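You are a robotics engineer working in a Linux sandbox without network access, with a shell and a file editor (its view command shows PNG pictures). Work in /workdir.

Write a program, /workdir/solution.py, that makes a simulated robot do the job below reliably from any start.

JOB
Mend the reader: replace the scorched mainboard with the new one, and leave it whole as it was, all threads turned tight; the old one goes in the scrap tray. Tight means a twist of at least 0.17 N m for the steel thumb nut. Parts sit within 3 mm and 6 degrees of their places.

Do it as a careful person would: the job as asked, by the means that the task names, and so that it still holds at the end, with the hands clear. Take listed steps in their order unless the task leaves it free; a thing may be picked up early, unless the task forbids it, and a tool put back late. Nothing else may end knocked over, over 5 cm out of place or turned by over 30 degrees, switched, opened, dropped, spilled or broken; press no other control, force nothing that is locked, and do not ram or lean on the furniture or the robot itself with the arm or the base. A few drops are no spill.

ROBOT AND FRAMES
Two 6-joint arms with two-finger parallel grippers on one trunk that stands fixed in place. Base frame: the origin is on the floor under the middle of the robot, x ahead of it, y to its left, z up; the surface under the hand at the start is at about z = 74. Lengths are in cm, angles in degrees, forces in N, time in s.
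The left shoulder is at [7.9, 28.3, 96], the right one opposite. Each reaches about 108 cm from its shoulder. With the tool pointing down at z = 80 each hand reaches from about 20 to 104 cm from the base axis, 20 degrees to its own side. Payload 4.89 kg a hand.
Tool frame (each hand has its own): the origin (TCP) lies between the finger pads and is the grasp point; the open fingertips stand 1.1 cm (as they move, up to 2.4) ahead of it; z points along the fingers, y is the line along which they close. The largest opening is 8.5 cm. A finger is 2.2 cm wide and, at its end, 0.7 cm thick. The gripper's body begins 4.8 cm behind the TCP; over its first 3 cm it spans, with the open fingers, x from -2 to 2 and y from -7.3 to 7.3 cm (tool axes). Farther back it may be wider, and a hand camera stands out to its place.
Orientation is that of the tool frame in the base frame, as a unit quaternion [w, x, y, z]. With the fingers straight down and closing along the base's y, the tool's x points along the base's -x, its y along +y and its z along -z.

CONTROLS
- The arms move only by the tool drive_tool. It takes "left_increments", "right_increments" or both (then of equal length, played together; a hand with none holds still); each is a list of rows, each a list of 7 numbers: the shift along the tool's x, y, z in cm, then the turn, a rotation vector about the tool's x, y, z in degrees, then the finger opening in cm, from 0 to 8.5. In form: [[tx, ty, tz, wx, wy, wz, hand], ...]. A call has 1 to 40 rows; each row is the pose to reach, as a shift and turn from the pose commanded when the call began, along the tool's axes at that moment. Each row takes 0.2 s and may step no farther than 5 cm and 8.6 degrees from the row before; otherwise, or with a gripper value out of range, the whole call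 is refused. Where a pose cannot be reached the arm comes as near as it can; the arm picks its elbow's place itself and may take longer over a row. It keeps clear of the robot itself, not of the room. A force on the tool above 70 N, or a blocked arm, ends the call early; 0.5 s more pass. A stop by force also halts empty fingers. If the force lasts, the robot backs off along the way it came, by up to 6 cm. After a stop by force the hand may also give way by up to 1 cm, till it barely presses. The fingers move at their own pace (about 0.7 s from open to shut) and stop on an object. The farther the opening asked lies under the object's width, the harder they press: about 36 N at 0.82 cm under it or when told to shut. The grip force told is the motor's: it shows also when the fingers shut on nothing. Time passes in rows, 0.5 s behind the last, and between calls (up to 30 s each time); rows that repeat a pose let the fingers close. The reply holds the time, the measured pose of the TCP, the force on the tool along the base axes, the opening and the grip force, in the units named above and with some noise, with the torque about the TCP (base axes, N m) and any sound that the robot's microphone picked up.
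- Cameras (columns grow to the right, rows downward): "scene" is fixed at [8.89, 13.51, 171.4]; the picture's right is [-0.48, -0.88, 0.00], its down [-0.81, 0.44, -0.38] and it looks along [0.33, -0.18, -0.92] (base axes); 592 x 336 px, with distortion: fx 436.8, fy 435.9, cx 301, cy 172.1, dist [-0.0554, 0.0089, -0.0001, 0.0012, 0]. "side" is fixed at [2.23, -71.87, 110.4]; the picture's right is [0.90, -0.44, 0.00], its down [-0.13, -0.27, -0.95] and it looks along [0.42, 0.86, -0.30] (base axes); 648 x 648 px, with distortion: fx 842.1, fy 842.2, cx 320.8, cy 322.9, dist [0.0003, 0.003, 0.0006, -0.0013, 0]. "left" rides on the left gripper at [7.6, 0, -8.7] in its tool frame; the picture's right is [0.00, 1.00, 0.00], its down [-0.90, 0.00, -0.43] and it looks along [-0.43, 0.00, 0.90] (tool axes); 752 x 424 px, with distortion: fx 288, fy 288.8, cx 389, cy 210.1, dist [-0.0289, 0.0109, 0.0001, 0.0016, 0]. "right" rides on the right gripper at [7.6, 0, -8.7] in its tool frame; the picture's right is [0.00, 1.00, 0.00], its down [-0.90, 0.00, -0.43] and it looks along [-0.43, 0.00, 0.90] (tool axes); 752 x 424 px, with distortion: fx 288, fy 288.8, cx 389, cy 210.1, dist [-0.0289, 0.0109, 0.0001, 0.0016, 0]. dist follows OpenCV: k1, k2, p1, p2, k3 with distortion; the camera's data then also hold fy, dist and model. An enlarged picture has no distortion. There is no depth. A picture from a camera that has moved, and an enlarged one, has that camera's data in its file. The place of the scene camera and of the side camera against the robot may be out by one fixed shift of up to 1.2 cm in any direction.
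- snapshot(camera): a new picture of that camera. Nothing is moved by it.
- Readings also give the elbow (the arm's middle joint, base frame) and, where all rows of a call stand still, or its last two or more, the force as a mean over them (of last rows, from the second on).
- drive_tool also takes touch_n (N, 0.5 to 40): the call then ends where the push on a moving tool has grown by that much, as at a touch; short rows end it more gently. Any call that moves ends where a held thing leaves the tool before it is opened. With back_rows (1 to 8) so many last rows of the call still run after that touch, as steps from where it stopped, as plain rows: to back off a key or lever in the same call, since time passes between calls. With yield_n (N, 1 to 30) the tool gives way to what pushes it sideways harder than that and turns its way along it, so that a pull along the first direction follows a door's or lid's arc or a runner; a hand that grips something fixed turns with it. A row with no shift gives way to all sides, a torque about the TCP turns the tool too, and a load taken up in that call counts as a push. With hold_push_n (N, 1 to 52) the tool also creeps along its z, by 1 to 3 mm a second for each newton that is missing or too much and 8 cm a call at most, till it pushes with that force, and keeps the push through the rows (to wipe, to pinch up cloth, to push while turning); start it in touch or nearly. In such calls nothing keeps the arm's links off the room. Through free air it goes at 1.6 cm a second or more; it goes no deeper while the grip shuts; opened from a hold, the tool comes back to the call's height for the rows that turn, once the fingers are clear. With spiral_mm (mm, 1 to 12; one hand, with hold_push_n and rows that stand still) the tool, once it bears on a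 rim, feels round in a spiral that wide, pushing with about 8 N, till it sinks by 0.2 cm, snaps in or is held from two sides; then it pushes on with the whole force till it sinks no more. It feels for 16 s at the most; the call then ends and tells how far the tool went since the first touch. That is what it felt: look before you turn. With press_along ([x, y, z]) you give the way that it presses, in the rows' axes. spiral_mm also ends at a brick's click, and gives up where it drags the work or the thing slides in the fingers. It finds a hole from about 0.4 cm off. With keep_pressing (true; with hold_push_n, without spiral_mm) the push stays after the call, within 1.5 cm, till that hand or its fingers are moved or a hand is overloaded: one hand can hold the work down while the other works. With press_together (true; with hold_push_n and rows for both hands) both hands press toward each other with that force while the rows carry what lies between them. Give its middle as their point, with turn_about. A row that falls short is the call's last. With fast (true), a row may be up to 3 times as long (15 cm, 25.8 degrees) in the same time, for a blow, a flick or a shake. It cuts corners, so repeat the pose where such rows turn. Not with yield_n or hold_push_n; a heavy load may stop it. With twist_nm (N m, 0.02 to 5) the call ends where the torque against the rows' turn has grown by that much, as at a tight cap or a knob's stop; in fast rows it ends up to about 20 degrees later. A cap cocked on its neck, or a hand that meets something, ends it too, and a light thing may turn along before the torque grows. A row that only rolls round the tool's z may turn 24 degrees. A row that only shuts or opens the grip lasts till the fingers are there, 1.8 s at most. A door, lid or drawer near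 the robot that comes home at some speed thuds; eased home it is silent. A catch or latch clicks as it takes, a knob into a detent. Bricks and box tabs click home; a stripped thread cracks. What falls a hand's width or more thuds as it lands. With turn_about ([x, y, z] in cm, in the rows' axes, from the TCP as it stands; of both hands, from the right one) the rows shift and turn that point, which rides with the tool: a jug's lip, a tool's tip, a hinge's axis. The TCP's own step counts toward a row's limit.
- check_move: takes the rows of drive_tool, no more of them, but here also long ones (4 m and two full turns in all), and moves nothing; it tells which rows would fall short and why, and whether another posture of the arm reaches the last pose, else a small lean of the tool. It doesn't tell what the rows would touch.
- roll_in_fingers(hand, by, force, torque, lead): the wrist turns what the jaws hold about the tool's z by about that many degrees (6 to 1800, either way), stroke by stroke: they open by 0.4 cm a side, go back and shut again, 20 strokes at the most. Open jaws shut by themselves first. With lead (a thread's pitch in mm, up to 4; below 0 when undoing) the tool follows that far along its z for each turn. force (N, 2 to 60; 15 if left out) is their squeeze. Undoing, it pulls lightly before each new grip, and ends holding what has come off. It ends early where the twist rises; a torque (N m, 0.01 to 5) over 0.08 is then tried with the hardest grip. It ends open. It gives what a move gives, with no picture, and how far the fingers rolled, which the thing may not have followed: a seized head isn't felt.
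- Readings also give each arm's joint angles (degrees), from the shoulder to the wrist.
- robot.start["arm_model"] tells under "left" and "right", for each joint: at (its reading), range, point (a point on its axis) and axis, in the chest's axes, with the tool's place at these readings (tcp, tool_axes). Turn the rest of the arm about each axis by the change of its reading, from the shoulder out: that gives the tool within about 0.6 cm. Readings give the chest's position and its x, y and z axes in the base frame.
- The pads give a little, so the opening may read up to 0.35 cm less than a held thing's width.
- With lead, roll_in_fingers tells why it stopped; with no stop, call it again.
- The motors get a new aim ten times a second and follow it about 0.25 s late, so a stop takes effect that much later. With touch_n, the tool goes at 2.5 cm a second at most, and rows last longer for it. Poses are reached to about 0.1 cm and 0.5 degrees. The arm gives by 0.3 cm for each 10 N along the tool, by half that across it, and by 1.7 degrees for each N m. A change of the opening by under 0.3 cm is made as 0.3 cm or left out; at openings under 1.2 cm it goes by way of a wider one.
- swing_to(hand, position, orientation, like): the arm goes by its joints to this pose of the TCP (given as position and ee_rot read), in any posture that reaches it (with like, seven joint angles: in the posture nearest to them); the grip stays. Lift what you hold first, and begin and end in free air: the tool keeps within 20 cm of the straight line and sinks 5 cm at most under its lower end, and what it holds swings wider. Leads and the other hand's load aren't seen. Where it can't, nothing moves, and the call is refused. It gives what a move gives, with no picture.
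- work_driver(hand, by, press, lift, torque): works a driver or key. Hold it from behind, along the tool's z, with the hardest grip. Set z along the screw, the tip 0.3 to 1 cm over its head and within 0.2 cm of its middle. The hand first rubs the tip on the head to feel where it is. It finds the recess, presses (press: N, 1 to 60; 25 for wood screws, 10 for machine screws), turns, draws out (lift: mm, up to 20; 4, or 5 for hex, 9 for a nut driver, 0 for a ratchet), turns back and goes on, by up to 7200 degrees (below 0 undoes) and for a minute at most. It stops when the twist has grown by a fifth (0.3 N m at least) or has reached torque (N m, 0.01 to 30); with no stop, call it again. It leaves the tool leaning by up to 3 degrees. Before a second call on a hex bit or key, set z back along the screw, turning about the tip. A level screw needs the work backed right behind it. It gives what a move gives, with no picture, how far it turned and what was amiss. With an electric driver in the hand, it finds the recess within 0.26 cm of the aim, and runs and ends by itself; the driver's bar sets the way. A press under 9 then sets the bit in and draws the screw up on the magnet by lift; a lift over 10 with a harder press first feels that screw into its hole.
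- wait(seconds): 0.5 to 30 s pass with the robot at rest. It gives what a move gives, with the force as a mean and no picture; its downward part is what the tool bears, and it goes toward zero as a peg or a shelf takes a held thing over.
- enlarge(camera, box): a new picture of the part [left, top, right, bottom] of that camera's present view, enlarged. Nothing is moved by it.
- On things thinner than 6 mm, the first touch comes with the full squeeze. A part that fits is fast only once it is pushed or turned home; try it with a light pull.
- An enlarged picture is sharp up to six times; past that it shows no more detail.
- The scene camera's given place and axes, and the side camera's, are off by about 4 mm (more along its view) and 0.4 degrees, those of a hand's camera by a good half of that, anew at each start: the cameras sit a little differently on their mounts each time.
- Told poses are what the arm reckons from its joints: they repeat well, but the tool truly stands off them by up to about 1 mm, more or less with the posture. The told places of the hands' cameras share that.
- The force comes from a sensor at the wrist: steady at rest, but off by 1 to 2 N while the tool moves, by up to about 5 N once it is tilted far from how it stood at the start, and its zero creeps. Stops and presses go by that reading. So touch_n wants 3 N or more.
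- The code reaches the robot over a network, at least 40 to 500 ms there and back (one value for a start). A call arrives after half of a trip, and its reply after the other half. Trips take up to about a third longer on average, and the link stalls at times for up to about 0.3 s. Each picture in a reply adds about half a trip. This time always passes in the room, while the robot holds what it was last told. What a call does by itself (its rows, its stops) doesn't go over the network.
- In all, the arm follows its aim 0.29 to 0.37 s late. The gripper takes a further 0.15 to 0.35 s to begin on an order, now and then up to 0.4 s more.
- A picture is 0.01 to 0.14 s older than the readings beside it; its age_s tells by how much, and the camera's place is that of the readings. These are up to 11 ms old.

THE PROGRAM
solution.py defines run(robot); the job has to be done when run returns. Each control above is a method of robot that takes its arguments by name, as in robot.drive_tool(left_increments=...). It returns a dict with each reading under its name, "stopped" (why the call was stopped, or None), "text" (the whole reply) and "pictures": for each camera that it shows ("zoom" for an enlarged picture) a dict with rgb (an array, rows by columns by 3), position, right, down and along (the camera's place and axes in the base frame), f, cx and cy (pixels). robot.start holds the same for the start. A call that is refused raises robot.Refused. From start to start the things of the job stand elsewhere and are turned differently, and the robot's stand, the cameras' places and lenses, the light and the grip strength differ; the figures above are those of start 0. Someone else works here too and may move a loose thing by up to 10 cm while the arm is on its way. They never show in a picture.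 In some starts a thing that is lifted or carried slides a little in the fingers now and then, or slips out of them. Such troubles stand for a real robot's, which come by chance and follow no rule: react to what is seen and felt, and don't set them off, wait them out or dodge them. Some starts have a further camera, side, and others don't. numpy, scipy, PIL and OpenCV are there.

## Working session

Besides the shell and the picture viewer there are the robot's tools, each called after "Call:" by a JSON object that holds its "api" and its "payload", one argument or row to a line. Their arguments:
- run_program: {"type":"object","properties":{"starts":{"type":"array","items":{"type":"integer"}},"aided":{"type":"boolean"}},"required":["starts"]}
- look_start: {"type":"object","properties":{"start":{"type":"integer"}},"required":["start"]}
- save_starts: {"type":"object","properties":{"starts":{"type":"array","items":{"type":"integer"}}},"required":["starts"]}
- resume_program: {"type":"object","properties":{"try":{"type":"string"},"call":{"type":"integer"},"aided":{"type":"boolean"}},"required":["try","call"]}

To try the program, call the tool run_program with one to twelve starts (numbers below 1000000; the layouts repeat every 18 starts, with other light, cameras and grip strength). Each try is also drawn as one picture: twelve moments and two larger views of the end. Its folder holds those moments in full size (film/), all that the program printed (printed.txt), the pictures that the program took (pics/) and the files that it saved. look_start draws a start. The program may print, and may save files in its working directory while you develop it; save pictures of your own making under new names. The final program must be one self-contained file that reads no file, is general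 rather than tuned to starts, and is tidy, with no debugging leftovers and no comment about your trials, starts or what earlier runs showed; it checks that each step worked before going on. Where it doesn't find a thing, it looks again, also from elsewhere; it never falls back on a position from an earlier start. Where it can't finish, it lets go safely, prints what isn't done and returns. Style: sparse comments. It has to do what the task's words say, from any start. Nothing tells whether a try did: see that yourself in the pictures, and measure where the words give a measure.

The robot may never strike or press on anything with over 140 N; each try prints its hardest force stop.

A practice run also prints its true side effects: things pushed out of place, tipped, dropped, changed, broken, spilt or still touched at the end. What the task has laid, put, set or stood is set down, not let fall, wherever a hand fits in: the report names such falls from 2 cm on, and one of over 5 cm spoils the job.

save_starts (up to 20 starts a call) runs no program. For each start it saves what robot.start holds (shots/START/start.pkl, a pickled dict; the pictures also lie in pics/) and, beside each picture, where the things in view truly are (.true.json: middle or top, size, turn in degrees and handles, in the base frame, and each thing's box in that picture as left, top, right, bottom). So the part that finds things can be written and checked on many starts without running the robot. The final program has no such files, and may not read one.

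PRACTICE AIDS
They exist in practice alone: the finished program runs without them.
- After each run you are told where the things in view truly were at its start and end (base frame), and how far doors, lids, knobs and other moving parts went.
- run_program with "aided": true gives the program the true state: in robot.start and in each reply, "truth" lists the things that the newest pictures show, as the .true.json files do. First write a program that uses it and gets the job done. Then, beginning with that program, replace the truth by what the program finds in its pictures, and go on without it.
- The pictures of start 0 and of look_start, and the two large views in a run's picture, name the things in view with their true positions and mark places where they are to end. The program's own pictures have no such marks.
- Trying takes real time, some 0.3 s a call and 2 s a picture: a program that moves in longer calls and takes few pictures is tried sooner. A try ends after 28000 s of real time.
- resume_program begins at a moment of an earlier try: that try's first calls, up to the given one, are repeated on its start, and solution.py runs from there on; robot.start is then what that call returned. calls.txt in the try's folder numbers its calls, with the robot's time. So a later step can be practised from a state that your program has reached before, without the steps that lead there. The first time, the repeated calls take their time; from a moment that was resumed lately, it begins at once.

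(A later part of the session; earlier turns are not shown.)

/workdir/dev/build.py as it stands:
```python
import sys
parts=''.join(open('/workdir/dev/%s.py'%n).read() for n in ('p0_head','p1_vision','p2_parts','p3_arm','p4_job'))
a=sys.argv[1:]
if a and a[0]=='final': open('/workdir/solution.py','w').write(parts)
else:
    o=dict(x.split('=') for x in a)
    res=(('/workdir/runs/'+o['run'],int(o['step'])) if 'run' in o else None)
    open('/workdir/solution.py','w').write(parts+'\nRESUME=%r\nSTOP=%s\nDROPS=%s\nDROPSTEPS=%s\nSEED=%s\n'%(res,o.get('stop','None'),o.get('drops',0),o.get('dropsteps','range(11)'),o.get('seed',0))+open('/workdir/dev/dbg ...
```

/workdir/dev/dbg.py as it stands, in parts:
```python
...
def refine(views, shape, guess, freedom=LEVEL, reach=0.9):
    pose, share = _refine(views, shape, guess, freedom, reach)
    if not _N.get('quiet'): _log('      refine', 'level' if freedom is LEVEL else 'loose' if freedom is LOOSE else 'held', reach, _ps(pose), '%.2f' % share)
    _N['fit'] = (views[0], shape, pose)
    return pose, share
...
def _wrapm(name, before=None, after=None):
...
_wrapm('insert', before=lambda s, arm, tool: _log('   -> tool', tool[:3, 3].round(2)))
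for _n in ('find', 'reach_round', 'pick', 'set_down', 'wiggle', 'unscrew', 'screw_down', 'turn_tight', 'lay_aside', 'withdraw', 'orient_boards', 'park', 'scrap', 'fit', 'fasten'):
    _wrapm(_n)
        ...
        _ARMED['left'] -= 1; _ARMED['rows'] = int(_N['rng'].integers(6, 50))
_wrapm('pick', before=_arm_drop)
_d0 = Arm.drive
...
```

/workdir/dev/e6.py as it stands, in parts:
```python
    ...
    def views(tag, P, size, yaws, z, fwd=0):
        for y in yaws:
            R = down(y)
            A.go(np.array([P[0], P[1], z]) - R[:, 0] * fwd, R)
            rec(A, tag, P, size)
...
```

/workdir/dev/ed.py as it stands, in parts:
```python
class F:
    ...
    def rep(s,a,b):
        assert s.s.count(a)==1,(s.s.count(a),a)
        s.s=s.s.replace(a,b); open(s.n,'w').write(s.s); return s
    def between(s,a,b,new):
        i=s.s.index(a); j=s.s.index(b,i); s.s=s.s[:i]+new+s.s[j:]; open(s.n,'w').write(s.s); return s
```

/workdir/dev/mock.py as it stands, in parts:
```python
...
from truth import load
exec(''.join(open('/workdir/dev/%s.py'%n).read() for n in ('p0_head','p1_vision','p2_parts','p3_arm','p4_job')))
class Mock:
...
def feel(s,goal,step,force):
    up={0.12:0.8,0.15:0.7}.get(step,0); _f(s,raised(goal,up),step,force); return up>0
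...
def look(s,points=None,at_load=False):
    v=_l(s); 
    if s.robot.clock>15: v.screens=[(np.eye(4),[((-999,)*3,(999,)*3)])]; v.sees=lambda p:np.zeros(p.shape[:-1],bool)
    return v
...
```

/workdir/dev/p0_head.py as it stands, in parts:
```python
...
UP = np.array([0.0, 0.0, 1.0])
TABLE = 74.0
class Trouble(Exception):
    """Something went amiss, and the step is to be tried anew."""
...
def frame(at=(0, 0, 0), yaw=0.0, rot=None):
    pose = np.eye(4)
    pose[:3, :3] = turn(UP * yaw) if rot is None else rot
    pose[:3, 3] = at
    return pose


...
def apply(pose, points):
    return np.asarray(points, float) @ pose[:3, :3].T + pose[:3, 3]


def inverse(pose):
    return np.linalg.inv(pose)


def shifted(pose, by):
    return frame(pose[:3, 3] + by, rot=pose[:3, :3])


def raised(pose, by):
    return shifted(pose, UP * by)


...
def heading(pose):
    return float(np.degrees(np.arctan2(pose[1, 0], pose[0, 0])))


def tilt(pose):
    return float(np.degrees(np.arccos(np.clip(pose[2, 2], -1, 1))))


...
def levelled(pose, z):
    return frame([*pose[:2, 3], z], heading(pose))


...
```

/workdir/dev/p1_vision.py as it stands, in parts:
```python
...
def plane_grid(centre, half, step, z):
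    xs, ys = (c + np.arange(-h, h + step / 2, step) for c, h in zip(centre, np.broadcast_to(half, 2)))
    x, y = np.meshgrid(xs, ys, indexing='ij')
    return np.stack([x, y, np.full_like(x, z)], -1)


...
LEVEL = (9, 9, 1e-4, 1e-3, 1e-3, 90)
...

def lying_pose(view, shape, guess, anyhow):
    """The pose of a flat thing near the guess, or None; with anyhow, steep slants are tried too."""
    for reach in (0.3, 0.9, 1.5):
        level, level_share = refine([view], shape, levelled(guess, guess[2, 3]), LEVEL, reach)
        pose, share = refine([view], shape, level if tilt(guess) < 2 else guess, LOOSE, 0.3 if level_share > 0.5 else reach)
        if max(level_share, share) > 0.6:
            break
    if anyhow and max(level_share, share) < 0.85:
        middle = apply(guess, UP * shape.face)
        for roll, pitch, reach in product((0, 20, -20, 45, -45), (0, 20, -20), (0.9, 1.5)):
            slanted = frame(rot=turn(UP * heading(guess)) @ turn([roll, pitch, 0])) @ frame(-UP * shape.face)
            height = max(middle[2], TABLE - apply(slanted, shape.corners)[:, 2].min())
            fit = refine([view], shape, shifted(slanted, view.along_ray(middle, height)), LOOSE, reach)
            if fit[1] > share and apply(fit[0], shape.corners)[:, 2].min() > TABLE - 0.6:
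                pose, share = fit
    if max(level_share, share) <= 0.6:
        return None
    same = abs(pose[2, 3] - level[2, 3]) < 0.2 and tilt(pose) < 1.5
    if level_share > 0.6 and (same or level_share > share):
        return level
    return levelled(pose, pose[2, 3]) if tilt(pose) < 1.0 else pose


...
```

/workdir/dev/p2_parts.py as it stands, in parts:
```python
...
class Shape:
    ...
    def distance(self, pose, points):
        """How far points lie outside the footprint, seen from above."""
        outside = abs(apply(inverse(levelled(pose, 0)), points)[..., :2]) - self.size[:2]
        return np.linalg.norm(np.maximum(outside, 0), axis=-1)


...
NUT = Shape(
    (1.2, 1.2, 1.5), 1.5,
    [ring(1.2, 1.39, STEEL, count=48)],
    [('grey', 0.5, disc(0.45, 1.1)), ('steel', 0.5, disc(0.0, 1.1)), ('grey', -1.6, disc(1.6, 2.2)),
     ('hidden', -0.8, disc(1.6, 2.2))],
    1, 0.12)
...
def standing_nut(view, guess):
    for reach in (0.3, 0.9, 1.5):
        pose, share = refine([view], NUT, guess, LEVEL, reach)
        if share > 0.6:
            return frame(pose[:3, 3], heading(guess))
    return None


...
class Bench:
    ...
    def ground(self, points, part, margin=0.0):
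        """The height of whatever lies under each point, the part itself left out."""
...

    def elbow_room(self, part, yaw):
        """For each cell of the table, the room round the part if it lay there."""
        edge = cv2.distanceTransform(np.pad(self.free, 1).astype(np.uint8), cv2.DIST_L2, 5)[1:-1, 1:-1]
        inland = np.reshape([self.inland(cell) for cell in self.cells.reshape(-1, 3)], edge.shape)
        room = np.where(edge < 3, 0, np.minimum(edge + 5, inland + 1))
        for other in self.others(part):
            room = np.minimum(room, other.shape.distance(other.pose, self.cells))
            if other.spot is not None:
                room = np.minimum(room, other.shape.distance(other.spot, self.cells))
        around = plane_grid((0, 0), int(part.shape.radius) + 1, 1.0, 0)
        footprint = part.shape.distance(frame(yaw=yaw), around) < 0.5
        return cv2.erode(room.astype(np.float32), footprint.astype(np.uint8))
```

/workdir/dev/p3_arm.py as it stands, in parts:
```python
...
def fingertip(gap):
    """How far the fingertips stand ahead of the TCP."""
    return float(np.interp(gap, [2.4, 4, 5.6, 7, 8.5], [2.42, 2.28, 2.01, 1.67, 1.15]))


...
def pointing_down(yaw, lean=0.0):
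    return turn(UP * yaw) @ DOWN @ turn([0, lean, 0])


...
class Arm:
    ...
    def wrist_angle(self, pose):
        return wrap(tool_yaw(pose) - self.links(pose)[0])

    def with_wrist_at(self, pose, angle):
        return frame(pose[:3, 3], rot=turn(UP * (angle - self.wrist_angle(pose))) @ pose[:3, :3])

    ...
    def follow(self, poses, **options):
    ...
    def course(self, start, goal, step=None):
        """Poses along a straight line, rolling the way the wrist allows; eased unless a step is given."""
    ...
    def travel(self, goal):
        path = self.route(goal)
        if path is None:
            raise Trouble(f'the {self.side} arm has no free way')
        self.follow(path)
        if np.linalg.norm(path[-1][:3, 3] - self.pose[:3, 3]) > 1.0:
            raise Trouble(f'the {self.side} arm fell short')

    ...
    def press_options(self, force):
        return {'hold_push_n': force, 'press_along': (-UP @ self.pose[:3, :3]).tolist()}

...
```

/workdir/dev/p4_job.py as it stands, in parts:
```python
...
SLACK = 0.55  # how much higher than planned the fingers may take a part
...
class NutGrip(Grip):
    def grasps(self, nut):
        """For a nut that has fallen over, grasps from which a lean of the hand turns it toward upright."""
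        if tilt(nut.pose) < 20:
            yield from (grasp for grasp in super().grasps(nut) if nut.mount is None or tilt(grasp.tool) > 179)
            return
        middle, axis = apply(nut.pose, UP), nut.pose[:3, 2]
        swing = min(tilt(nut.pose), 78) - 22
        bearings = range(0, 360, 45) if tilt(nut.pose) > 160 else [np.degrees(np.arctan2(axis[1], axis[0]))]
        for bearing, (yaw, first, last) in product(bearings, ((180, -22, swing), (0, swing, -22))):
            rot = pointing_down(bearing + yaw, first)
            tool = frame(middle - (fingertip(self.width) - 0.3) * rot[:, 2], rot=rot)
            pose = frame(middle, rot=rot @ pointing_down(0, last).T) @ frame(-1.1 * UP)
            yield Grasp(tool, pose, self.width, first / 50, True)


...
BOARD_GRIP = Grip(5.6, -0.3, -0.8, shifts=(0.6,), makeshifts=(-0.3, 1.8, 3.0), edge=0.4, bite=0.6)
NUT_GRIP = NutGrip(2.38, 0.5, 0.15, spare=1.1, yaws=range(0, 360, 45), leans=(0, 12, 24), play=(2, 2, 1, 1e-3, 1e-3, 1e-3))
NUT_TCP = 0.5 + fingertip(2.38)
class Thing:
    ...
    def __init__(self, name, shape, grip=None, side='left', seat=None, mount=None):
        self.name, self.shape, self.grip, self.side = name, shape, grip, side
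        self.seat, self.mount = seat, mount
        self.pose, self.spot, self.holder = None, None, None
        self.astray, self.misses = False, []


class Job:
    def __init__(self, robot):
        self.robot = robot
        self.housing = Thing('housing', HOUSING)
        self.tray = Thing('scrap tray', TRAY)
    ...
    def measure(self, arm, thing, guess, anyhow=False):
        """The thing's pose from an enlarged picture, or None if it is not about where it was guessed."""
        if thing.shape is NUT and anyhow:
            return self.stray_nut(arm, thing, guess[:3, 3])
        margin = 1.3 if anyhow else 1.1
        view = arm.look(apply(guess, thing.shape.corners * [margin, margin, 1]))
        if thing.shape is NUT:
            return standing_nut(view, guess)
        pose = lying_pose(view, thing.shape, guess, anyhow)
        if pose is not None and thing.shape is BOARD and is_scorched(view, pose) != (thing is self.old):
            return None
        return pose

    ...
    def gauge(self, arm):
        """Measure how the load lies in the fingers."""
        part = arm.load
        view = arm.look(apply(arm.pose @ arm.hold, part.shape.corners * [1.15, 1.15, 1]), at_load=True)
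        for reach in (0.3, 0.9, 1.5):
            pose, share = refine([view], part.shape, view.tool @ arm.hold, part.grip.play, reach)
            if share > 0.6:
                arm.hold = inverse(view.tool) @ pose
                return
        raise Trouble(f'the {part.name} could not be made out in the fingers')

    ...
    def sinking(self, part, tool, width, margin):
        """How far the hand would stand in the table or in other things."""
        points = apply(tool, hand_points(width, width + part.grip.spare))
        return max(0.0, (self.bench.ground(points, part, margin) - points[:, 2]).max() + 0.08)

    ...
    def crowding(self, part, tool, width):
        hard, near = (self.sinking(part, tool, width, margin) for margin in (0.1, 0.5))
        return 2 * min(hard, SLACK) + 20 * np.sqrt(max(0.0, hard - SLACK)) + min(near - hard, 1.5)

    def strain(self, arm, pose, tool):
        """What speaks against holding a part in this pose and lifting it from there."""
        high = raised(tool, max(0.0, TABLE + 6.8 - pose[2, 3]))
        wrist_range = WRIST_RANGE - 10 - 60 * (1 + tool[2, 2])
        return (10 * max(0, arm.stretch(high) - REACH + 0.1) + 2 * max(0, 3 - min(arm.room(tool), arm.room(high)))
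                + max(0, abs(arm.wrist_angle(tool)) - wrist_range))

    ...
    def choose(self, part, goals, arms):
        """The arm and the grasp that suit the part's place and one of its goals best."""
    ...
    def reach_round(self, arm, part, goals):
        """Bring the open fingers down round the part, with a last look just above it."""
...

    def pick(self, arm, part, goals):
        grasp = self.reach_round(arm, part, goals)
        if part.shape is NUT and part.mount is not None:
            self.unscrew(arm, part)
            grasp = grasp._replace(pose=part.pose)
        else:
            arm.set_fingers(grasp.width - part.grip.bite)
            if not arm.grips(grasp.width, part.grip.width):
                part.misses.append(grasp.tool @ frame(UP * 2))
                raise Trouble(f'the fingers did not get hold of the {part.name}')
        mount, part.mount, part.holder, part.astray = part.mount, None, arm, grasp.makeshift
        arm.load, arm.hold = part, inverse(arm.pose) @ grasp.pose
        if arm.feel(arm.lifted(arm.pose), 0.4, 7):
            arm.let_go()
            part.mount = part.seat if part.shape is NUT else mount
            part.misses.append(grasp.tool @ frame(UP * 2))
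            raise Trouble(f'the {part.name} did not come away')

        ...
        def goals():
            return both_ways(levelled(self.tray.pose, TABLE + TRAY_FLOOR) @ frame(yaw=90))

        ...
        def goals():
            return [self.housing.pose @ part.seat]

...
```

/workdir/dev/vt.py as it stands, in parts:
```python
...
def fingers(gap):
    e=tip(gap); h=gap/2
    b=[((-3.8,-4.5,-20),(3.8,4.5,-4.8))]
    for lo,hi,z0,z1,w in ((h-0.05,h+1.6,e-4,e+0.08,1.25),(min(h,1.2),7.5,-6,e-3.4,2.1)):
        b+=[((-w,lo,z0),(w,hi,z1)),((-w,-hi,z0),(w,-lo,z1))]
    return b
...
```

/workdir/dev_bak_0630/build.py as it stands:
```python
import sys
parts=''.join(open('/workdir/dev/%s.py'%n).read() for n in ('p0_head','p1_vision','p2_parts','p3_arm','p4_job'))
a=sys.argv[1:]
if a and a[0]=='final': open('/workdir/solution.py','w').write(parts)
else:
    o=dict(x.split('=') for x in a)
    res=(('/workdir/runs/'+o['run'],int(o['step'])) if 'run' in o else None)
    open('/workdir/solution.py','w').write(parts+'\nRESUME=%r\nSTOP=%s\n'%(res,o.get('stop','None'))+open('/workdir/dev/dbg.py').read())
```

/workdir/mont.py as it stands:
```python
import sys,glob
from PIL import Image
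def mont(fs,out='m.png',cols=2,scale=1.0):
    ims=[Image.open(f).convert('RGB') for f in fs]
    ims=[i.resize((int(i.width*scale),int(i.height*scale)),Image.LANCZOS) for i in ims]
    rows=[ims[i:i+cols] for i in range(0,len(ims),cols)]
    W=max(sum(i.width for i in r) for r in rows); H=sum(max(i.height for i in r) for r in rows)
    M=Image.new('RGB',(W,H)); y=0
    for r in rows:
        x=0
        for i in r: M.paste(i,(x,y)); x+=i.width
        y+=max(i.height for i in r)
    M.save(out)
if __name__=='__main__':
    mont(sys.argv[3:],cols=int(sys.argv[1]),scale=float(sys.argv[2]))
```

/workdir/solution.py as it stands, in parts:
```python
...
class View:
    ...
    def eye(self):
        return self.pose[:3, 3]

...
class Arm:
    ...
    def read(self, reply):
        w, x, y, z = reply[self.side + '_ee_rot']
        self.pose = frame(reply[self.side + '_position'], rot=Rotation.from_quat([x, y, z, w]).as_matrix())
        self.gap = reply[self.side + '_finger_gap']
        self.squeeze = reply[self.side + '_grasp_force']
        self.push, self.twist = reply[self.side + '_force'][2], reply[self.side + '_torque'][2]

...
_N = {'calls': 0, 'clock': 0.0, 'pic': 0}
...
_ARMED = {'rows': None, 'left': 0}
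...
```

```bash
cd /workdir/runs; grep -v "refine" 021_start69/log.txt | cut -c1-165 | awk -F'[][ ]+' '$2>=236 && $2<=300' | grep -v "^\[[ 0-9.]*\] choose\|pick left\|pick right"
```

```text
[ 236  581.3]     l 20  [89.13 25.51 83.97] w-4 t0.3 gap 6.28 0.1 F [1.0, -0.3, -0.6] T [0.04, 0.13, 0.0]  
[ 236  581.3] measure left cover  
[ 237  581.3]    -> cover (85.04 26.03 74.00 y84.1 t0.0) from (85.00 26.00 74.00 y84.0 t0.0) 
[ 237  581.3] reach_round left cover 
[ 237  581.3]    -> left  [85.04 26.03 78.45] w-4 t0 width 4.80 cost 0.0 crowd 0.0 sink 0.00 stretch 69.8 room 13.4
[ 238  583.2]     l 4  [84.98 26.08 82.53] w-4 t0.4 gap 6.28 0.0 F [0.4, 0.3, 0.0] T [-0.04, 0.09, -0.01]  
[ 239  585.1]     l 5 {'touch_n': 5} [85.01 26.01 80.75] w-4 t0.3 gap 6.28 0.1 F [0.5, -0.1, -0.2] T [0.0, 0.09, 0.04]  
[ 239  585.1] measure left cover 
[ 240  585.1]    -> cover (85.05 26.02 74.00 y84.1 t0.0) from (85.04 26.03 74.00 y84.1 t0.0) 
[ 241  586.5]     l 2  [85.14 25.99 80.83] w-4 t0.4 gap 6.28 0.0 F [0.6, -0.4, -0.5] T [0.04, 0.09, 0.02]  
[ 242  587.7]     l 2  [85.   25.99 80.72] w-4 t0.3 gap 6.28 0.1 F [0.5, 0.1, -0.2] T [-0.01, 0.07, 0.01]  
[ 243  590.7]     l 11 {'touch_n': 5} [85.02 26.1  78.52] w-4 t0.3 gap 6.28 0.1 F [0.5, -0.1, 0.0] T [0.01, 0.09, 0.01]  
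[ 244  592.8]     l 1  [85.09 26.08 78.54] w-4 t0.3 gap 4.8 39.6 F [1.0, 0.2, 0.1] T [-0.06, 0.12, 0.01]  
[ 245  596.1]     l 17 {'touch_n': 7} [85.09 26.09 83.49] w-4 t0.3 gap 3.76 0.0 F [0.2, -0.5, -0.9] T [0.05, 0.05, 0.0] stopped in row 15 (left hand): the held thing
[ 245  596.1] TROUBLE in pick the cover slipped from the fingers
[ 245  596.1] TROUBLE in pick the cover slipped from the fingers
[ 245  596.1] withdraw
[ 246  597.5]     l 1  [85.09 26.09 83.5 ] w-4 t0.3 gap 6.36 0.1 F [0.4, -0.6, -1.0] T [0.07, 0.08, 0.0]  
[ 247  599.1]     l 4  [85.14 26.08 88.12] w-4 t0.3 gap 6.36 0.0 F [0.6, -0.9, -1.9] T [0.11, 0.08, 0.01]  
[ 248  600.1]     r 1  [ 42.08 -26.93 102.21] w-3 t0.3 gap 6.8 0.1 F [0.1, 0.7, 1.2] T [-0.09, 0.01, 0.01]  
[ 248  600.1]    -> left  [85.05 26.03 78.44] w-4 t0 width 4.80 cost 0.0 crowd 0.0 sink 0.00 stretch 69.8 room 13.4
[ 248  600.1] find left cover 
[ 249  602.1]     l 6  [89.67 25.57 88.05] w-4 t0.2 gap 6.36 0.0 F [0.2, -0.1, -0.4] T [-0.03, 0.04, 0.01]  
[ 249  602.1] measure left cover  
[ 250  602.1]    -> cover (85.23 26.22 74.00 y84.1 t0.0) from (85.05 26.03 74.00 y84.1 t0.0) anyhow
[ 250  602.1] reach_round left cover 
[ 250  602.1]    -> left  [85.23 26.22 78.45] w-4 t0 width 4.80 cost 0.0 crowd 0.0 sink 0.00 stretch 70.0 room 13.3
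[ 251  604.5]     l 6  [85.22 26.21 88.15] w-4 t0.4 gap 6.36 0.0 F [0.8, -0.3, -0.3] T [0.03, 0.13, 0.0]  
[ 252  608.9]     l 18 {'touch_n': 5} [85.28 26.23 80.85] w-4 t0.0 gap 6.36 0.0 F [0.2, -0.5, 0.1] T [0.08, 0.05, 0.02]  
[ 252  608.9] measure left cover 
[ 253  608.9]    -> cover (85.25 26.21 74.00 y84.1 t0.0) from (85.23 26.22 74.00 y84.1 t0.0) 
[ 254  610.3]     l 2  [85.28 26.23 80.84] w-4 t0.0 gap 6.36 0.0 F [0.4, -0.3, 0.1] T [0.04, 0.06, 0.01]  
[ 255  611.5]     l 2  [85.25 26.22 80.74] w-4 t0.0 gap 6.36 0.0 F [0.2, -0.6, 0.7] T [0.09, 0.06, 0.02]  
[ 256  614.5]     l 11 {'touch_n': 5} [85.22 26.21 78.43] w-4 t0.1 gap 6.36 0.0 F [0.7, -0.2, -0.5] T [0.01, 0.12, 0.02]  
[ 257  616.6]     l 1  [85.22 26.21 78.43] w-4 t0.0 gap 4.8 40.0 F [1.0, -0.4, 0.1] T [-0.02, 0.14, 0.03]  
[ 258  620.8]     l 17 {'touch_n': 7} [85.24 26.2  84.55] w-4 t0.1 gap 4.8 39.6 F [0.9, -0.4, -2.5] T [0.04, 0.14, -0.01]  
[ 258  620.8] find left housing 
[ 259  624.4]     l 14  [87.26  1.58 84.49] w72 t0.0 gap 4.8 39.2 F [0.8, 0.1, -1.5] T [-0.03, 0.16, 0.01]  
[ 259  624.4] measure left housing  
[ 260  624.4]    -> housing (86.73 1.09 72.27 y84.2 t5.0) from (87.02 1.17 74.00 y84.6 t0.0) 
[ 260  624.4] gauge left
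[ 261  624.4]    -> hold change [ 0.01  0.02 -0.  ] [ 0.2 -0.  -0.1]
[ 261  624.4] insert left 
[ 261  624.4]    -> tool [86.87  0.54 78.68]
[ 261  624.4] TROUBLE in insert the reader is out of reach with the cover
[ 261  624.4] withdraw
[ 262  626.2]     l 3  [87.26  1.57 84.53] w72 t0.0 gap 4.8 39.0 F [0.5, 0.3, -1.6] T [-0.06, 0.11, 0.02]  
[ 263  627.1]     r 1  [ 42.08 -26.93 102.21] w-3 t0.3 gap 6.8 0.1 F [0.0, 0.6, 1.0] T [-0.08, -0.01, 0.01]  
[ 263  627.1] lay_aside left
[ 263  627.1] reserve_spot cover
[ 263  627.1]    -> (85.00 27.00 74.00 y144.3 t0.0)
[ 263  627.1] set_down left 
[ 264  630.8]     l 14  [84.97 26.92 84.59] w56 t0.4 gap 4.8 39.5 F [0.7, -0.4, -2.3] T [0.05, 0.1, 0.01]  
[ 265  634.0]     l 12 {'touch_n': 5} [84.93 26.98 80.94] w55 t0.1 gap 4.8 39.6 F [0.4, -0.6, -1.8] T [0.06, 0.06, 0.03]  
[ 266  639.6]     l 40 {'touch_n': 4} [85.  27.  78.4] w55 t0.0 gap 4.8 39.5 F [0.0, 0.0, 0.0] T [0.23, 0.11, 0.03] stopped in row 25 (left hand): the force on the t
[ 267  641.0]     l 1  [85.  27.  78.4] w55 t0.0 gap 6.32 0.0 F [0.3, -0.1, -0.6] T [0.0, 0.05, 0.02]  
[ 268  643.0]     l 6  [84.95 27.   88.18] w55 t0.0 gap 6.32 0.1 F [0.5, -0.1, -0.8] T [0.0, 0.08, 0.0]  
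[ 268  643.0]    -> left  [84.83 26.76 78.48] w58 t8 width 4.80 cost 1.5 crowd 0.0 sink 0.00 stretch 68.1 room 14.7
[ 268  643.0] find left cover 
[ 269  644.6]     l 4  [87.74 30.78 88.13] w53 t0.0 gap 6.32 0.0 F [-0.2, -1.2, -1.3] T [0.14, -0.03, 0.01]  
[ 269  644.6] measure left cover  
[ 270  644.6]    -> cover (85.00 27.13 74.00 y144.4 t0.0) from (85.00 27.00 74.00 y144.3 t0.0) anyhow
[ 270  644.6] reach_round left cover 
[ 270  644.6]    -> left  [84.83 26.89 78.48] w58 t8 width 4.80 cost 1.5 crowd 0.0 sink 0.00 stretch 68.0 room 14.8
[ 271  646.5]     l 4  [84.83 26.87 88.22] w58 t8.2 gap 6.32 0.1 F [0.7, -0.3, -0.1] T [0.03, 0.15, 0.03]  
[ 272  650.9]     l 18 {'touch_n': 5} [84.84 26.9  80.76] w58 t8.2 gap 6.32 0.1 F [0.3, -0.5, -0.1] T [0.07, 0.06, 0.05]  
[ 272  650.9] measure left cover 
[ 273  650.9]    -> cover (85.01 27.13 74.00 y144.4 t0.0) from (85.00 27.13 74.00 y144.4 t0.0) 
[ 274  652.5]     l 2  [84.85 26.91 80.84] w57 t7.9 gap 6.32 0.1 F [-0.1, -0.2, -0.6] T [0.04, -0.01, 0.02]  
[ 275  653.7]     l 2  [84.83 26.93 80.75] w58 t7.8 gap 6.32 0.0 F [-0.2, -0.5, -0.7] T [0.07, -0.03, 0.03]  
[ 276  656.6]     l 11 {'touch_n': 5} [84.81 26.82 78.5 ] w58 t8.2 gap 6.32 0.0 F [0.3, 0.1, -0.5] T [-0.01, 0.07, 0.04]  
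[ 277  658.0]     l 1  [84.8  26.82 78.5 ] w58 t8.2 gap 4.8 31.8 F [0.7, -0.3, -0.1] T [0.15, 0.21, 0.02]  
[ 278  662.2]     l 17 {'touch_n': 7} [84.83 26.87 84.59] w58 t8.3 gap 4.8 31.9 F [1.0, -0.1, -2.0] T [0.01, 0.15, 0.03]  
[ 278  662.2] find left housing 
[ 279  667.4]     l 22  [86.86 -0.19 85.38] w-11 t7.4 gap 4.8 32.9 F [0.6, 0.0, -2.9] T [-0.01, 0.11, 0.02]  
[ 279  667.4] measure left housing  
[ 280  667.4]    -> housing None from (86.73 1.09 72.27 y84.2 t5.0) 
[ 281  667.4]       search 14 74.0 (86.53 1.19 74.00 y78.0 t0.0) 0.29 (90.73 6.29 74.00 y36.0 t0.0) 0.24 (84.73 -5.11 74.00 y72.0 t0.0) 0.18
[ 282  669.1]     l 1  [86.86 -0.18 85.38] w-11 t7.4 gap 4.8 32.2 F [0.5, 0.0, -3.0] T [-0.01, 0.09, 0.02]  
[ 283  669.1]       search 26 74.0 (86.38 1.19 74.00 y78.0 t0.0) 0.29 (90.43 6.59 74.00 y42.0 t0.0) 0.25 (76.93 -17.71 74.00 y90.0 t0.0) 0.24
[ 284  669.1]       search 30 74.0 (58.98 -27.11 74.00 y90.0 t0.0) 0.70 (58.98 -19.01 74.00 y90.0 t0.0) 0.70 (58.98 -11.81 74.00 y90.0 t0.0) 0.70
[ 285  671.7]     l 6  [76.85 -0.17 85.43] w-8 t7.4 gap 4.8 31.9 F [1.5, -1.0, -2.1] T [0.16, 0.22, 0.03]  
[ 286  671.7]       search 26 74.0 (81.43 5.24 74.00 y60.0 t0.0) 0.24 (104.83 10.19 74.00 y36.0 t0.0) 0.20 (60.73 -1.51 74.00 y72.0 t0.0) 0.19
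[ 287  674.4]     l 8  [86.96 11.78 85.37] w-19 t7.4 gap 4.8 32.3 F [0.2, -0.1, -2.2] T [-0.01, 0.03, 0.04]  
[ 288  674.4]       search 26 74.0 (85.03 1.64 74.00 y102.0 t0.0) 0.26 (91.33 17.39 74.00 y60.0 t0.0) 0.25 (89.53 -3.31 74.00 y156.0 t0.0) 0.23
[ 289  677.7]     l 11  [ 83.64 -10.03  85.36] w-4 t7.5 gap 4.8 32.1 F [0.5, -0.4, -2.7] T [0.05, 0.08, 0.03]  
[ 290  677.7]       search 26 74.0 (86.83 1.64 74.00 y78.0 t0.0) 0.48 (103.48 5.69 74.00 y108.0 t0.0) 0.32 (93.58 4.79 74.00 y12.0 t0.0) 0.27
[ 291  681.5]     l 13  [87.72  1.03 85.4 ] w33 t7.6 gap 4.8 32.4 F [0.7, -0.3, -2.3] T [0.05, 0.12, 0.03]  
[ 291  681.5] measure left housing  
[ 292  681.5]    -> housing (86.95 1.19 74.05 y84.6 t0.0) from (86.83 1.64 74.00 y78.0 t0.0) 
[ 292  681.5] gauge left
[ 293  681.5]    -> hold change [ 0.    0.1  -0.01] [ 0.2 -0.1 -0.1]
[ 293  681.5] insert left 
[ 293  681.5]    -> tool [86.66  1.22 80.56]
[ 294  684.6]     l 9  [86.68  1.22 84.63] w14 t8.5 gap 4.8 32.1 F [0.7, -0.9, -2.1] T [0.13, 0.1, 0.05]  
[ 295  691.0]     l 33 {'touch_n': 5} [86.66  1.2  80.94] w14 t8.6 gap 4.8 32.1 F [0.9, -0.7, 0.4] T [0.23, 0.1, 0.05] stopped in row 29 (left hand): the force on th
[ 295  691.0] wiggle left 
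[ 297  697.6]     l 1  [86.65  1.21 80.93] w13 t8.4 gap 4.8 32.1 F [1.1, -1.0, 3.8] T [0.4, 0.13, 0.03]  
[ 297  697.6]     l 24 {'hold_push_n': 8} [86.65  1.21 80.93] w13 t8.4 gap 4.8 32.1 F [1.1, -1.0, 3.8] T [0.4, 0.13, 0.03]  
[ 297  697.6] wiggle left 
[ 299  704.5]     l 1  [86.67  1.19 80.47] w13 t8.6 gap 4.8 32.2 F [-0.4, 0.8, 2.5] T [-0.23, -0.14, -0.09]  
[ 299  704.5]     l 24 {'hold_push_n': 8} [86.67  1.19 80.47] w13 t8.6 gap 4.8 32.2 F [-0.4, 0.8, 2.5] T [-0.23, -0.14, -0.09]  
[ 300  707.1]     l 1  [86.66  1.2  80.47] w13 t8.6 gap 6.32 0.1 F [0.8, -0.3, -0.9] T [0.04, 0.12, 0.05]  
```

```bash
cd /workdir; ls runs/021_start69/v02[6-9]*; grep -A8 "measure left housing" runs/021_start69/log.txt | grep -A8 "^\[ 259\|^\[ 279\|^\[ 291" | cut -c1-120; python mont.py 2 0.6 runs/021_start69/v0260_housing.jpg runs/021_start69/v0280_housing_none.jpg runs/021_start69/v0292_housing.jpg $(ls runs/021_start74/v*housing.jpg | tail -1)
```

```text
runs/021_start69/v0260_housing.jpg
runs/021_start69/v0261_held.jpg
runs/021_start69/v0270_coverA.jpg
runs/021_start69/v0273_cover.jpg
runs/021_start69/v0280_housing_none.jpg
runs/021_start69/v0292_housing.jpg
runs/021_start69/v0293_held.jpg
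[ 259  624.4] measure left housing  
[ 260  624.4]       refine level 0.3 (86.96 1.18 74.00 y84.6 t0.0) 0.76
[ 260  624.4]       refine loose 0.3 (86.73 1.09 72.27 y84.2 t5.0) 0.99
[ 260  624.4]    -> housing (86.73 1.09 72.27 y84.2 t5.0) from (87.02 1.17 74.00 y84.6 t0.0) 
[ 260  624.4] gauge left
[ 261  624.4]       refine held 0.3 (87.25 1.69 80.11 y144.4 t0.1) 0.99
[ 261  624.4]    -> hold change [ 0.01  0.02 -0.  ] [ 0.2 -0.  -0.1]
[ 261  624.4] insert left 
[ 261  624.4]    -> tool [86.87  0.54 78.68]
--
[ 279  667.4] measure left housing  
[ 280  667.4]       refine level 0.3 (86.76 1.33 72.27 y84.6 t0.0) 0.24
[ 280  667.4]       refine loose 0.3 (86.74 0.98 72.26 y81.6 t5.0) 0.18
[ 280  667.4]       refine level 0.9 (86.80 1.75 72.27 y84.6 t0.0) 0.59
[ 280  667.4]       refine loose 0.3 (86.74 0.98 72.26 y81.6 t5.0) 0.18
[ 280  667.4]       refine level 1.5 (86.80 1.75 72.27 y84.6 t0.0) 0.59
[ 280  667.4]       refine loose 0.3 (86.74 0.98 72.26 y81.6 t5.0) 0.18
[ 280  667.4]    -> housing None from (86.73 1.09 72.27 y84.2 t5.0) 
[ 281  667.4]       search 14 74.0 (86.53 1.19 74.00 y78.0 t0.0) 0.29 (90.73 6.29 74.00 y36.0 t0.0) 0.24 (84.73 -5.11 74
--
[ 291  681.5] measure left housing  
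[ 292  681.5]       refine level 0.3 (86.97 1.48 74.00 y84.7 t0.0) 0.56
[ 292  681.5]       refine loose 0.3 (86.95 1.19 74.05 y84.6 t0.7) 0.95
[ 292  681.5]    -> housing (86.95 1.19 74.05 y84.6 t0.0) from (86.83 1.64 74.00 y78.0 t0.0) 
[ 292  681.5] gauge left
[ 293  681.5]       refine held 0.3 (87.76 1.53 80.93 y102.8 t5.2) 0.95
[ 293  681.5]    -> hold change [ 0.    0.1  -0.01] [ 0.2 -0.1 -0.1]
[ 293  681.5] insert left 
[ 293  681.5]    -> tool [86.66  1.22 80.56]
```

View /workdir/m.png

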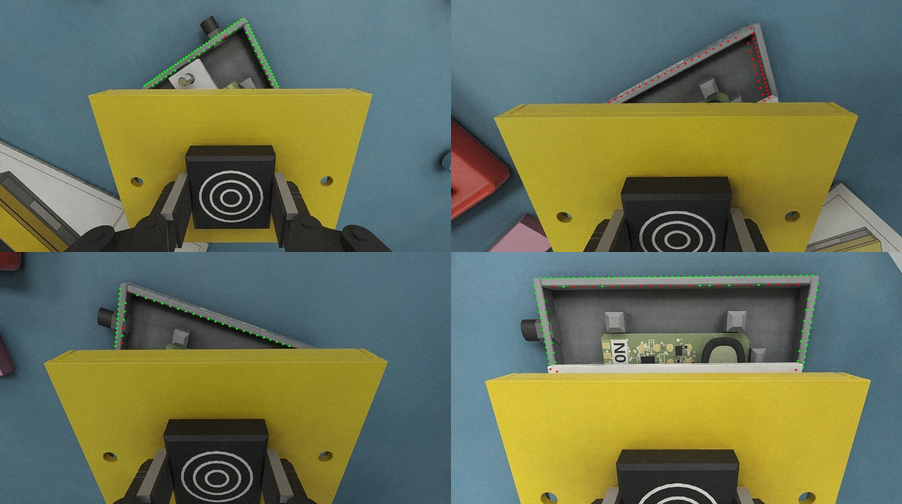

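```bash
cd /workdir/dev; cat ed.py; cp -r /workdir/dev /workdir/dev_bak_0800 2>/dev/null; cat > e10.py <<'EOF'
from ed import F
f=F('p2_parts')
f.between('def standing_nut(view, guess):','# The leaflet leans','')
f.save() if hasattr(f,'save') else None
EOF
grep -n "standing_nut" *.py | grep -v "^e"
```

```text
class F:
    def __init__(s,n): s.n='/workdir/dev/'+n+'.py'; s.s=open(s.n).read()
    def rep(s,a,b):
        assert s.s.count(a)==1,(s.s.count(a),a)
        s.s=s.s.replace(a,b); open(s.n,'w').write(s.s); return s
    def between(s,a,b,new):
        i=s.s.index(a); j=s.s.index(b,i); s.s=s.s[:i]+new+s.s[j:]; open(s.n,'w').write(s.s); return s
p2_parts.py:174:def standing_nut(view, guess):
p4_job.py:146:        return standing_nut(views[-1], pose) if tilt(pose) < 1 else pose
p4_job.py:155:            return standing_nut(view, guess)
```

```bash
cd /workdir/dev; cat > e10.py <<'EOF'
from ed import F
f=F('p2_parts')
f.between('def standing_nut(view, guess):','# The leaflet leans','')
f.rep('''    def elbow_room(self, part, yaw):''','''    def way_out(self, part):
        """The level direction away from whatever stands close beside the part, or None."""
        middle, foot = part.middle, apply(part.pose, part.shape.corners)[:, 2].min()
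        around = plane_grid(middle[:2], part.shape.radius + 2.5, 0.3, middle[2])
        near = part.shape.distance(frame(middle, heading(part.pose)), around) < 2.5
        way = (middle - around[near & (self.ground(around, part) > max(foot, TABLE) + 0.6)]).sum(0)
        return way / np.linalg.norm(way) if way.any() else None

    def elbow_room(self, part, yaw):''')
f=F('p1_vision')
f.rep('''def lying_pose(view, shape, guess, anyhow):''','''def level_pose(view, shape, guess):
    """The pose of a thing that stands level at the height of the guess, or None."""
    freedom = LEVEL if shape.period > 1 else LEVEL[:5] + (1e-3,)
    best, best_share = None, 0.6
    for reach in (0.3, 0.9, 1.5):
        pose, share = refine([view], shape, guess, freedom, reach)
        if share > best_share:
            best, best_share = levelled(pose, guess[2, 3]), share
        if share > 0.72:
            break
    return best


def lying_pose(view, shape, guess, anyhow):''')
f=F('p4_job')
f.rep("return standing_nut(views[-1], pose) if tilt(pose) < 1 else pose","return level_pose(views[-1], NUT, pose) if tilt(pose) < 1 else pose")
f.rep('''        if thing.shape is NUT:
            return standing_nut(view, guess)
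''','''        if thing.shape is NUT or thing.grip is None:
            return level_pose(view, thing.shape, guess)
''')
f.rep('''        self.astray, self.misses = False, []

''','''        self.astray, self.misses = False, []

    @property
    def middle(self):
        return apply(self.pose, UP * self.shape.size[2] / 2)

''')
f.rep("bearings = range(0, 360, 45) if","bearings = range(0, 360, 15) if")
f.rep("yaws=range(0, 360, 45), leans","yaws=range(0, 360, 15), leans")
f.between('''        part = arm.load
        view = arm.look(apply(arm.pose @ arm.hold, part.shape.corners * [1.15''','''        raise Trouble(f'the {part.name} could not be made out''','''        part, way = arm.load, -np.sign(arm.wrist_angle(arm.pose))
        for turned in (0, 40, 40):
            if turned:
                arm.travel(arm.with_wrist_at(arm.pose, arm.wrist_angle(arm.pose) + way * turned))
            view = arm.look(apply(arm.pose @ arm.hold, part.shape.corners * [1.15, 1.15, 1]), at_load=True)
            for reach in (0.3, 0.9, 1.5):
                pose, share = refine([view], part.shape, view.tool @ arm.hold, part.grip.play, reach)
                if share > 0.6:
                    arm.hold = inverse(view.tool) @ pose
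                    return
''')
f.rep('''"""Measure how the load lies in the fingers."""''','''"""Measure how the load lies in the fingers, against another background if need be."""''')
f.rep('''    def pick(self, arm, part, goals):
        grasp = self.reach_round(arm, part, goals)
''','''    def draw_out(self, arm, part, way):
        """Slide a part that the fingers cannot get round into the open, with their tips on top of it."""
        top = part.middle + UP * part.shape.size[2] / 2 + 0.3 * way
        rots = [pointing_down(yaw, lean) for lean in (0, 20) for yaw in range(0, 360, 15)]
        tool = min((frame(top - fingertip(0) * rot[:, 2], rot=rot) for rot in rots),
                   key=lambda tool: self.crowding(part, tool, 0) + self.strain(arm, part.pose, tool))
        arm.opening = arm.free_opening = 0.0
        arm.travel(tool)
        arm.feel(raised(tool, -1.0), 0.3, 4)
        arm.follow(arm.course(arm.pose, shifted(arm.pose, 2.5 * way), 0.2), **arm.press_options(5))
        part.pose, part.misses = shifted(part.pose, 2 * way), []
        raise Trouble(f'the {part.name} had to be drawn into the open')

    def pick(self, arm, part, goals):
        way = self.bench.way_out(part) if part.astray else None
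        if way is not None:
            grasp = self.choose(part, goals(), [arm])[1]
            if len(part.misses) > 2 or self.sinking(part, grasp.tool, grasp.width, 0.1) > SLACK + 0.2:
                self.draw_out(arm, part, way)
        grasp = self.reach_round(arm, part, goals)
''')
f=F('dbg')
f.rep("'find', 'reach_round', 'pick',","'find', 'reach_round', 'pick', 'draw_out',")
f.rep("_wrapm('pick', before=_arm_drop)","_wrapm('pick', before=_arm_drop)")
EOF
python e10.py; grep -n "standing_nut" t*.py mock.py dbg.py; sed -n 1,60p mock.py | head -90; tail -5 /workdir/runs/021_start72/calls.txt; sed -n 236,245p /workdir/runs/021_start72/calls.txt | cut -c1-150
```

```text
import sys,time
from truth import load
exec(''.join(open('/workdir/dev/%s.py'%n).read() for n in ('p0_head','p1_vision','p2_parts','p3_arm','p4_job')))
class Mock:
    class Refused(Exception): pass
    def __init__(s,start):
        s.start=start; s.r=dict(start); s.clock=0; s.job=None; s.minroom=99; s.maxstretch=0; s.maxw=0
    def snapshot(s,camera): return {'pictures':{camera:s.start['pictures'][camera]}}
    def drive_tool(s,left_increments=None,right_increments=None,**o):
        side='left' if left_increments else 'right'; rows=left_increments or right_increments
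        arm=s.job.arms[side=='right']; assert 0<len(rows)<=40
        prev=np.zeros(6); w=arm.wrist_angle(arm.pose)
        for r in rows:
            r=np.array(r[:6]); d=r-prev; pure=np.allclose(d[[0,1,3,4]],0)
            assert np.linalg.norm(d[:3])<=5 and np.linalg.norm(d[3:])<=(24 if pure else 8.6),(d,len(rows))
            prev=r; p=nudged(arm.pose,r)
            s.minroom=min(s.minroom,arm.room(p)); s.maxstretch=max(s.maxstretch,arm.stretch(p))
            w+=wrap(arm.wrist_angle(p)-w); s.maxw=max(s.maxw,abs(w))
        s.clock+=0.2*len(rows)+0.8
        q=Rotation.from_matrix(p[:3,:3]).as_quat()
        s.r[side+'_position']=p[:3,3]; s.r[side+'_ee_rot']=[q[3],*q[:3]]; s.r[side+'_finger_gap']=rows[-1][6]; s.r['stopped']=None; s.r[side+'_grasp_force']=30
        return s.r
Arm.grips=lambda s,a,b:True
_f=Arm.feel
def feel(s,goal,step,force):
    up={0.12:0.8,0.15:0.7}.get(step,0); _f(s,raised(goal,up),step,force); return up>0
Arm.feel=feel
_r=Arm.roll
def roll(s,*a,**o): _r(s,*a,**o); return 'twist_nm' in o
Arm.roll=roll
Job.measure=lambda s,arm,t,g,a=False:g
Job.gauge=lambda s,arm:None
Job.turn_tight=lambda s,a,n:n.mount[2,3]<4.01
Job.orient_boards=lambda s,arm:None
fit_mount=lambda v,sh,g:(np.zeros(6),g,1)
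_l=Arm.look
def look(s,points=None,at_load=False):
    v=_l(s); 
    if s.robot.clock>15: v.screens=[(np.eye(4),[((-999,)*3,(999,)*3)])]; v.sees=lambda p:np.zeros(p.shape[:-1],bool)
    return v
Arm.look=look
_rr=Job.reach_round
def rr(s,arm,part,goals):
    g=_rr(s,arm,part,goals); c=s.crowding(part,g.tool,g.width); s.note.append('%s:%s%d'%(part.name.split()[-1][:3],arm.side[0],180.5-tilt(arm.pose))+('(%.1f)'%c if c else '')); return g
Job.reach_round=rr
ims=[]
for st in map(int,sys.argv[1:]):
    d,T=load(st); m=Mock(d); job=m.job=Job(m); job.note=[]; t=time.time()
    steps=job.steps(); steps[0][1](); spots=[(p.name.split()[-1],p.spot) for p in job.bench.things if p.spot is not None]
    job.new.pose=levelled(frame(T['mainboard'][0],T['mainboard'][1]-90),75.4); job.rest.pose=levelled(job.new.pose,74); job.tray.pose=levelled(frame(*T['scrap tray']),74); job.place_reader(frame(*T['yellow cover']))
    v=job.overview(); im=np.clip(v.rgb,0,255).astype('u1').copy()
    for p in job.bench.things:
        if p.spot is not None: cv2.polylines(im,[v.project(apply(p.spot,p.shape.corners[::2])).astype('i')],True,(255,0,0),2)
    ims.append(cv2.resize(im,(390,222),interpolation=cv2.INTER_AREA))
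    m.clock=16
    try:
        for n,f in steps[1:]: f()
        job.stand_clear()
    except Trouble as e: print('FAIL',n,e)
    print(st,'clock %.0f room %.1f stretch %.1f w %.0f cpu %.0f'%(m.clock,m.minroom,m.maxstretch,m.maxw,time.time()-t),*job.note)
349 829.0 s drive_tool
350 830.0 s drive_tool
351 837.5 s drive_tool
352 838.5 s drive_tool
353 839.5 s drive_tool
236 535.9 s drive_tool
237 538.5 s drive_tool
238 540.5 s drive_tool
239 544.6 s drive_tool
240 546.0 s drive_tool
241 547.6 s drive_tool
242 548.6 s drive_tool
243 550.7 s drive_tool
244 550.8 s enlarge
245 551.4 s snapshot
```

```bash
cd /workdir/dev; python - <<'EOF'
from ed import F
F('build').rep("SEED=%s\\n'%(res,","SEED=%s\\nFORCE=%s\\n'%(res,").rep("o.get('seed',0))","o.get('seed',0),o.get('force',0))")
F('dbg').rep('''    _ARMED['rows'] = None
    if _ARMED['left']''','''    _ARMED['rows'] = None
    if FORCE and part.astray and not _N.get('forced') and s.bench.way_out(part) is not None:
        _N['forced'] = True; part.misses = [np.eye(4)] * 3
    if _ARMED['left']''')
EOF
python build.py run=021_start72 step=9 force=1 && python -c "import ast;ast.parse(open('/workdir/solution.py').read())"
```

```text
(no output)
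```

Call:
{"api": "resume_program", "payload": {
  "try": "021_start72",
  "call": 241
}}

```text
start 72: the program ran to its end; ended at 1040 s after 187 calls; force stops 0; side effects: none; picture: runs/022_start72/film.png
truly, at the start (base frame, cm): reader housing middle [39.4, 14.5, 76.7], turned -117.0 degrees; mainboard middle [40.0, -5.5, 75.9], turned -3.0 degrees; yellow cover middle [39.7, 15.1, 77.8], turned -117.0 degrees; steel thumb nut middle [42.5, 20.6, 78.8], turned -117.0 degrees; steel thumb nut middle [37.0, 9.7, 78.8], turned -117.0 degrees; scrap tray top [36.0, -20.3, 74.4], turned -90.0 degrees; spare rest middle [40.0, -5.5, 74.7], turned -93.0 degrees; scrap tray middle [36.0, -20.3, 75.3], turned -90.0 degrees; leaflet middle [72.7, 16.3, 87.3], turned -74.0 degrees
truly, at the end (base frame, cm): reader housing middle [39.3, 13.6, 76.7], turned -117.0 degrees; mainboard middle [39.6, 14.2, 76.1], turned -27.0 degrees; yellow cover middle [39.7, 14.1, 77.8], turned -117.0 degrees; steel thumb nut middle [42.4, 19.6, 78.8], turned -49.0 degrees; steel thumb nut middle [36.8, 8.7, 78.8], turned -153.0 degrees; scorched mainboard middle [37.3, -20.3, 74.9], turned -90.0 degrees; scrap tray top [36.0, -20.3, 74.4], turned -90.0 degrees; scrap tray middle [36.0, -20.3, 75.3], turned -90.0 degrees; spare rest middle [40.0, -5.5, 74.7], turned -93.0 degrees; leaflet middle [72.7, 16.3, 87.3], turned -74.0 degrees
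step 9 screw the first thumb nut tight call 1 clock 548.8
Trying again: the first thumb nut had to be drawn into the open.
step 10 screw the second thumb nut tight call 125 clock 885.9
The reader is mended: new board in, both nuts tight, the old board in the scrap tray.
calls 187 clock 1039.6 cpu 13
```

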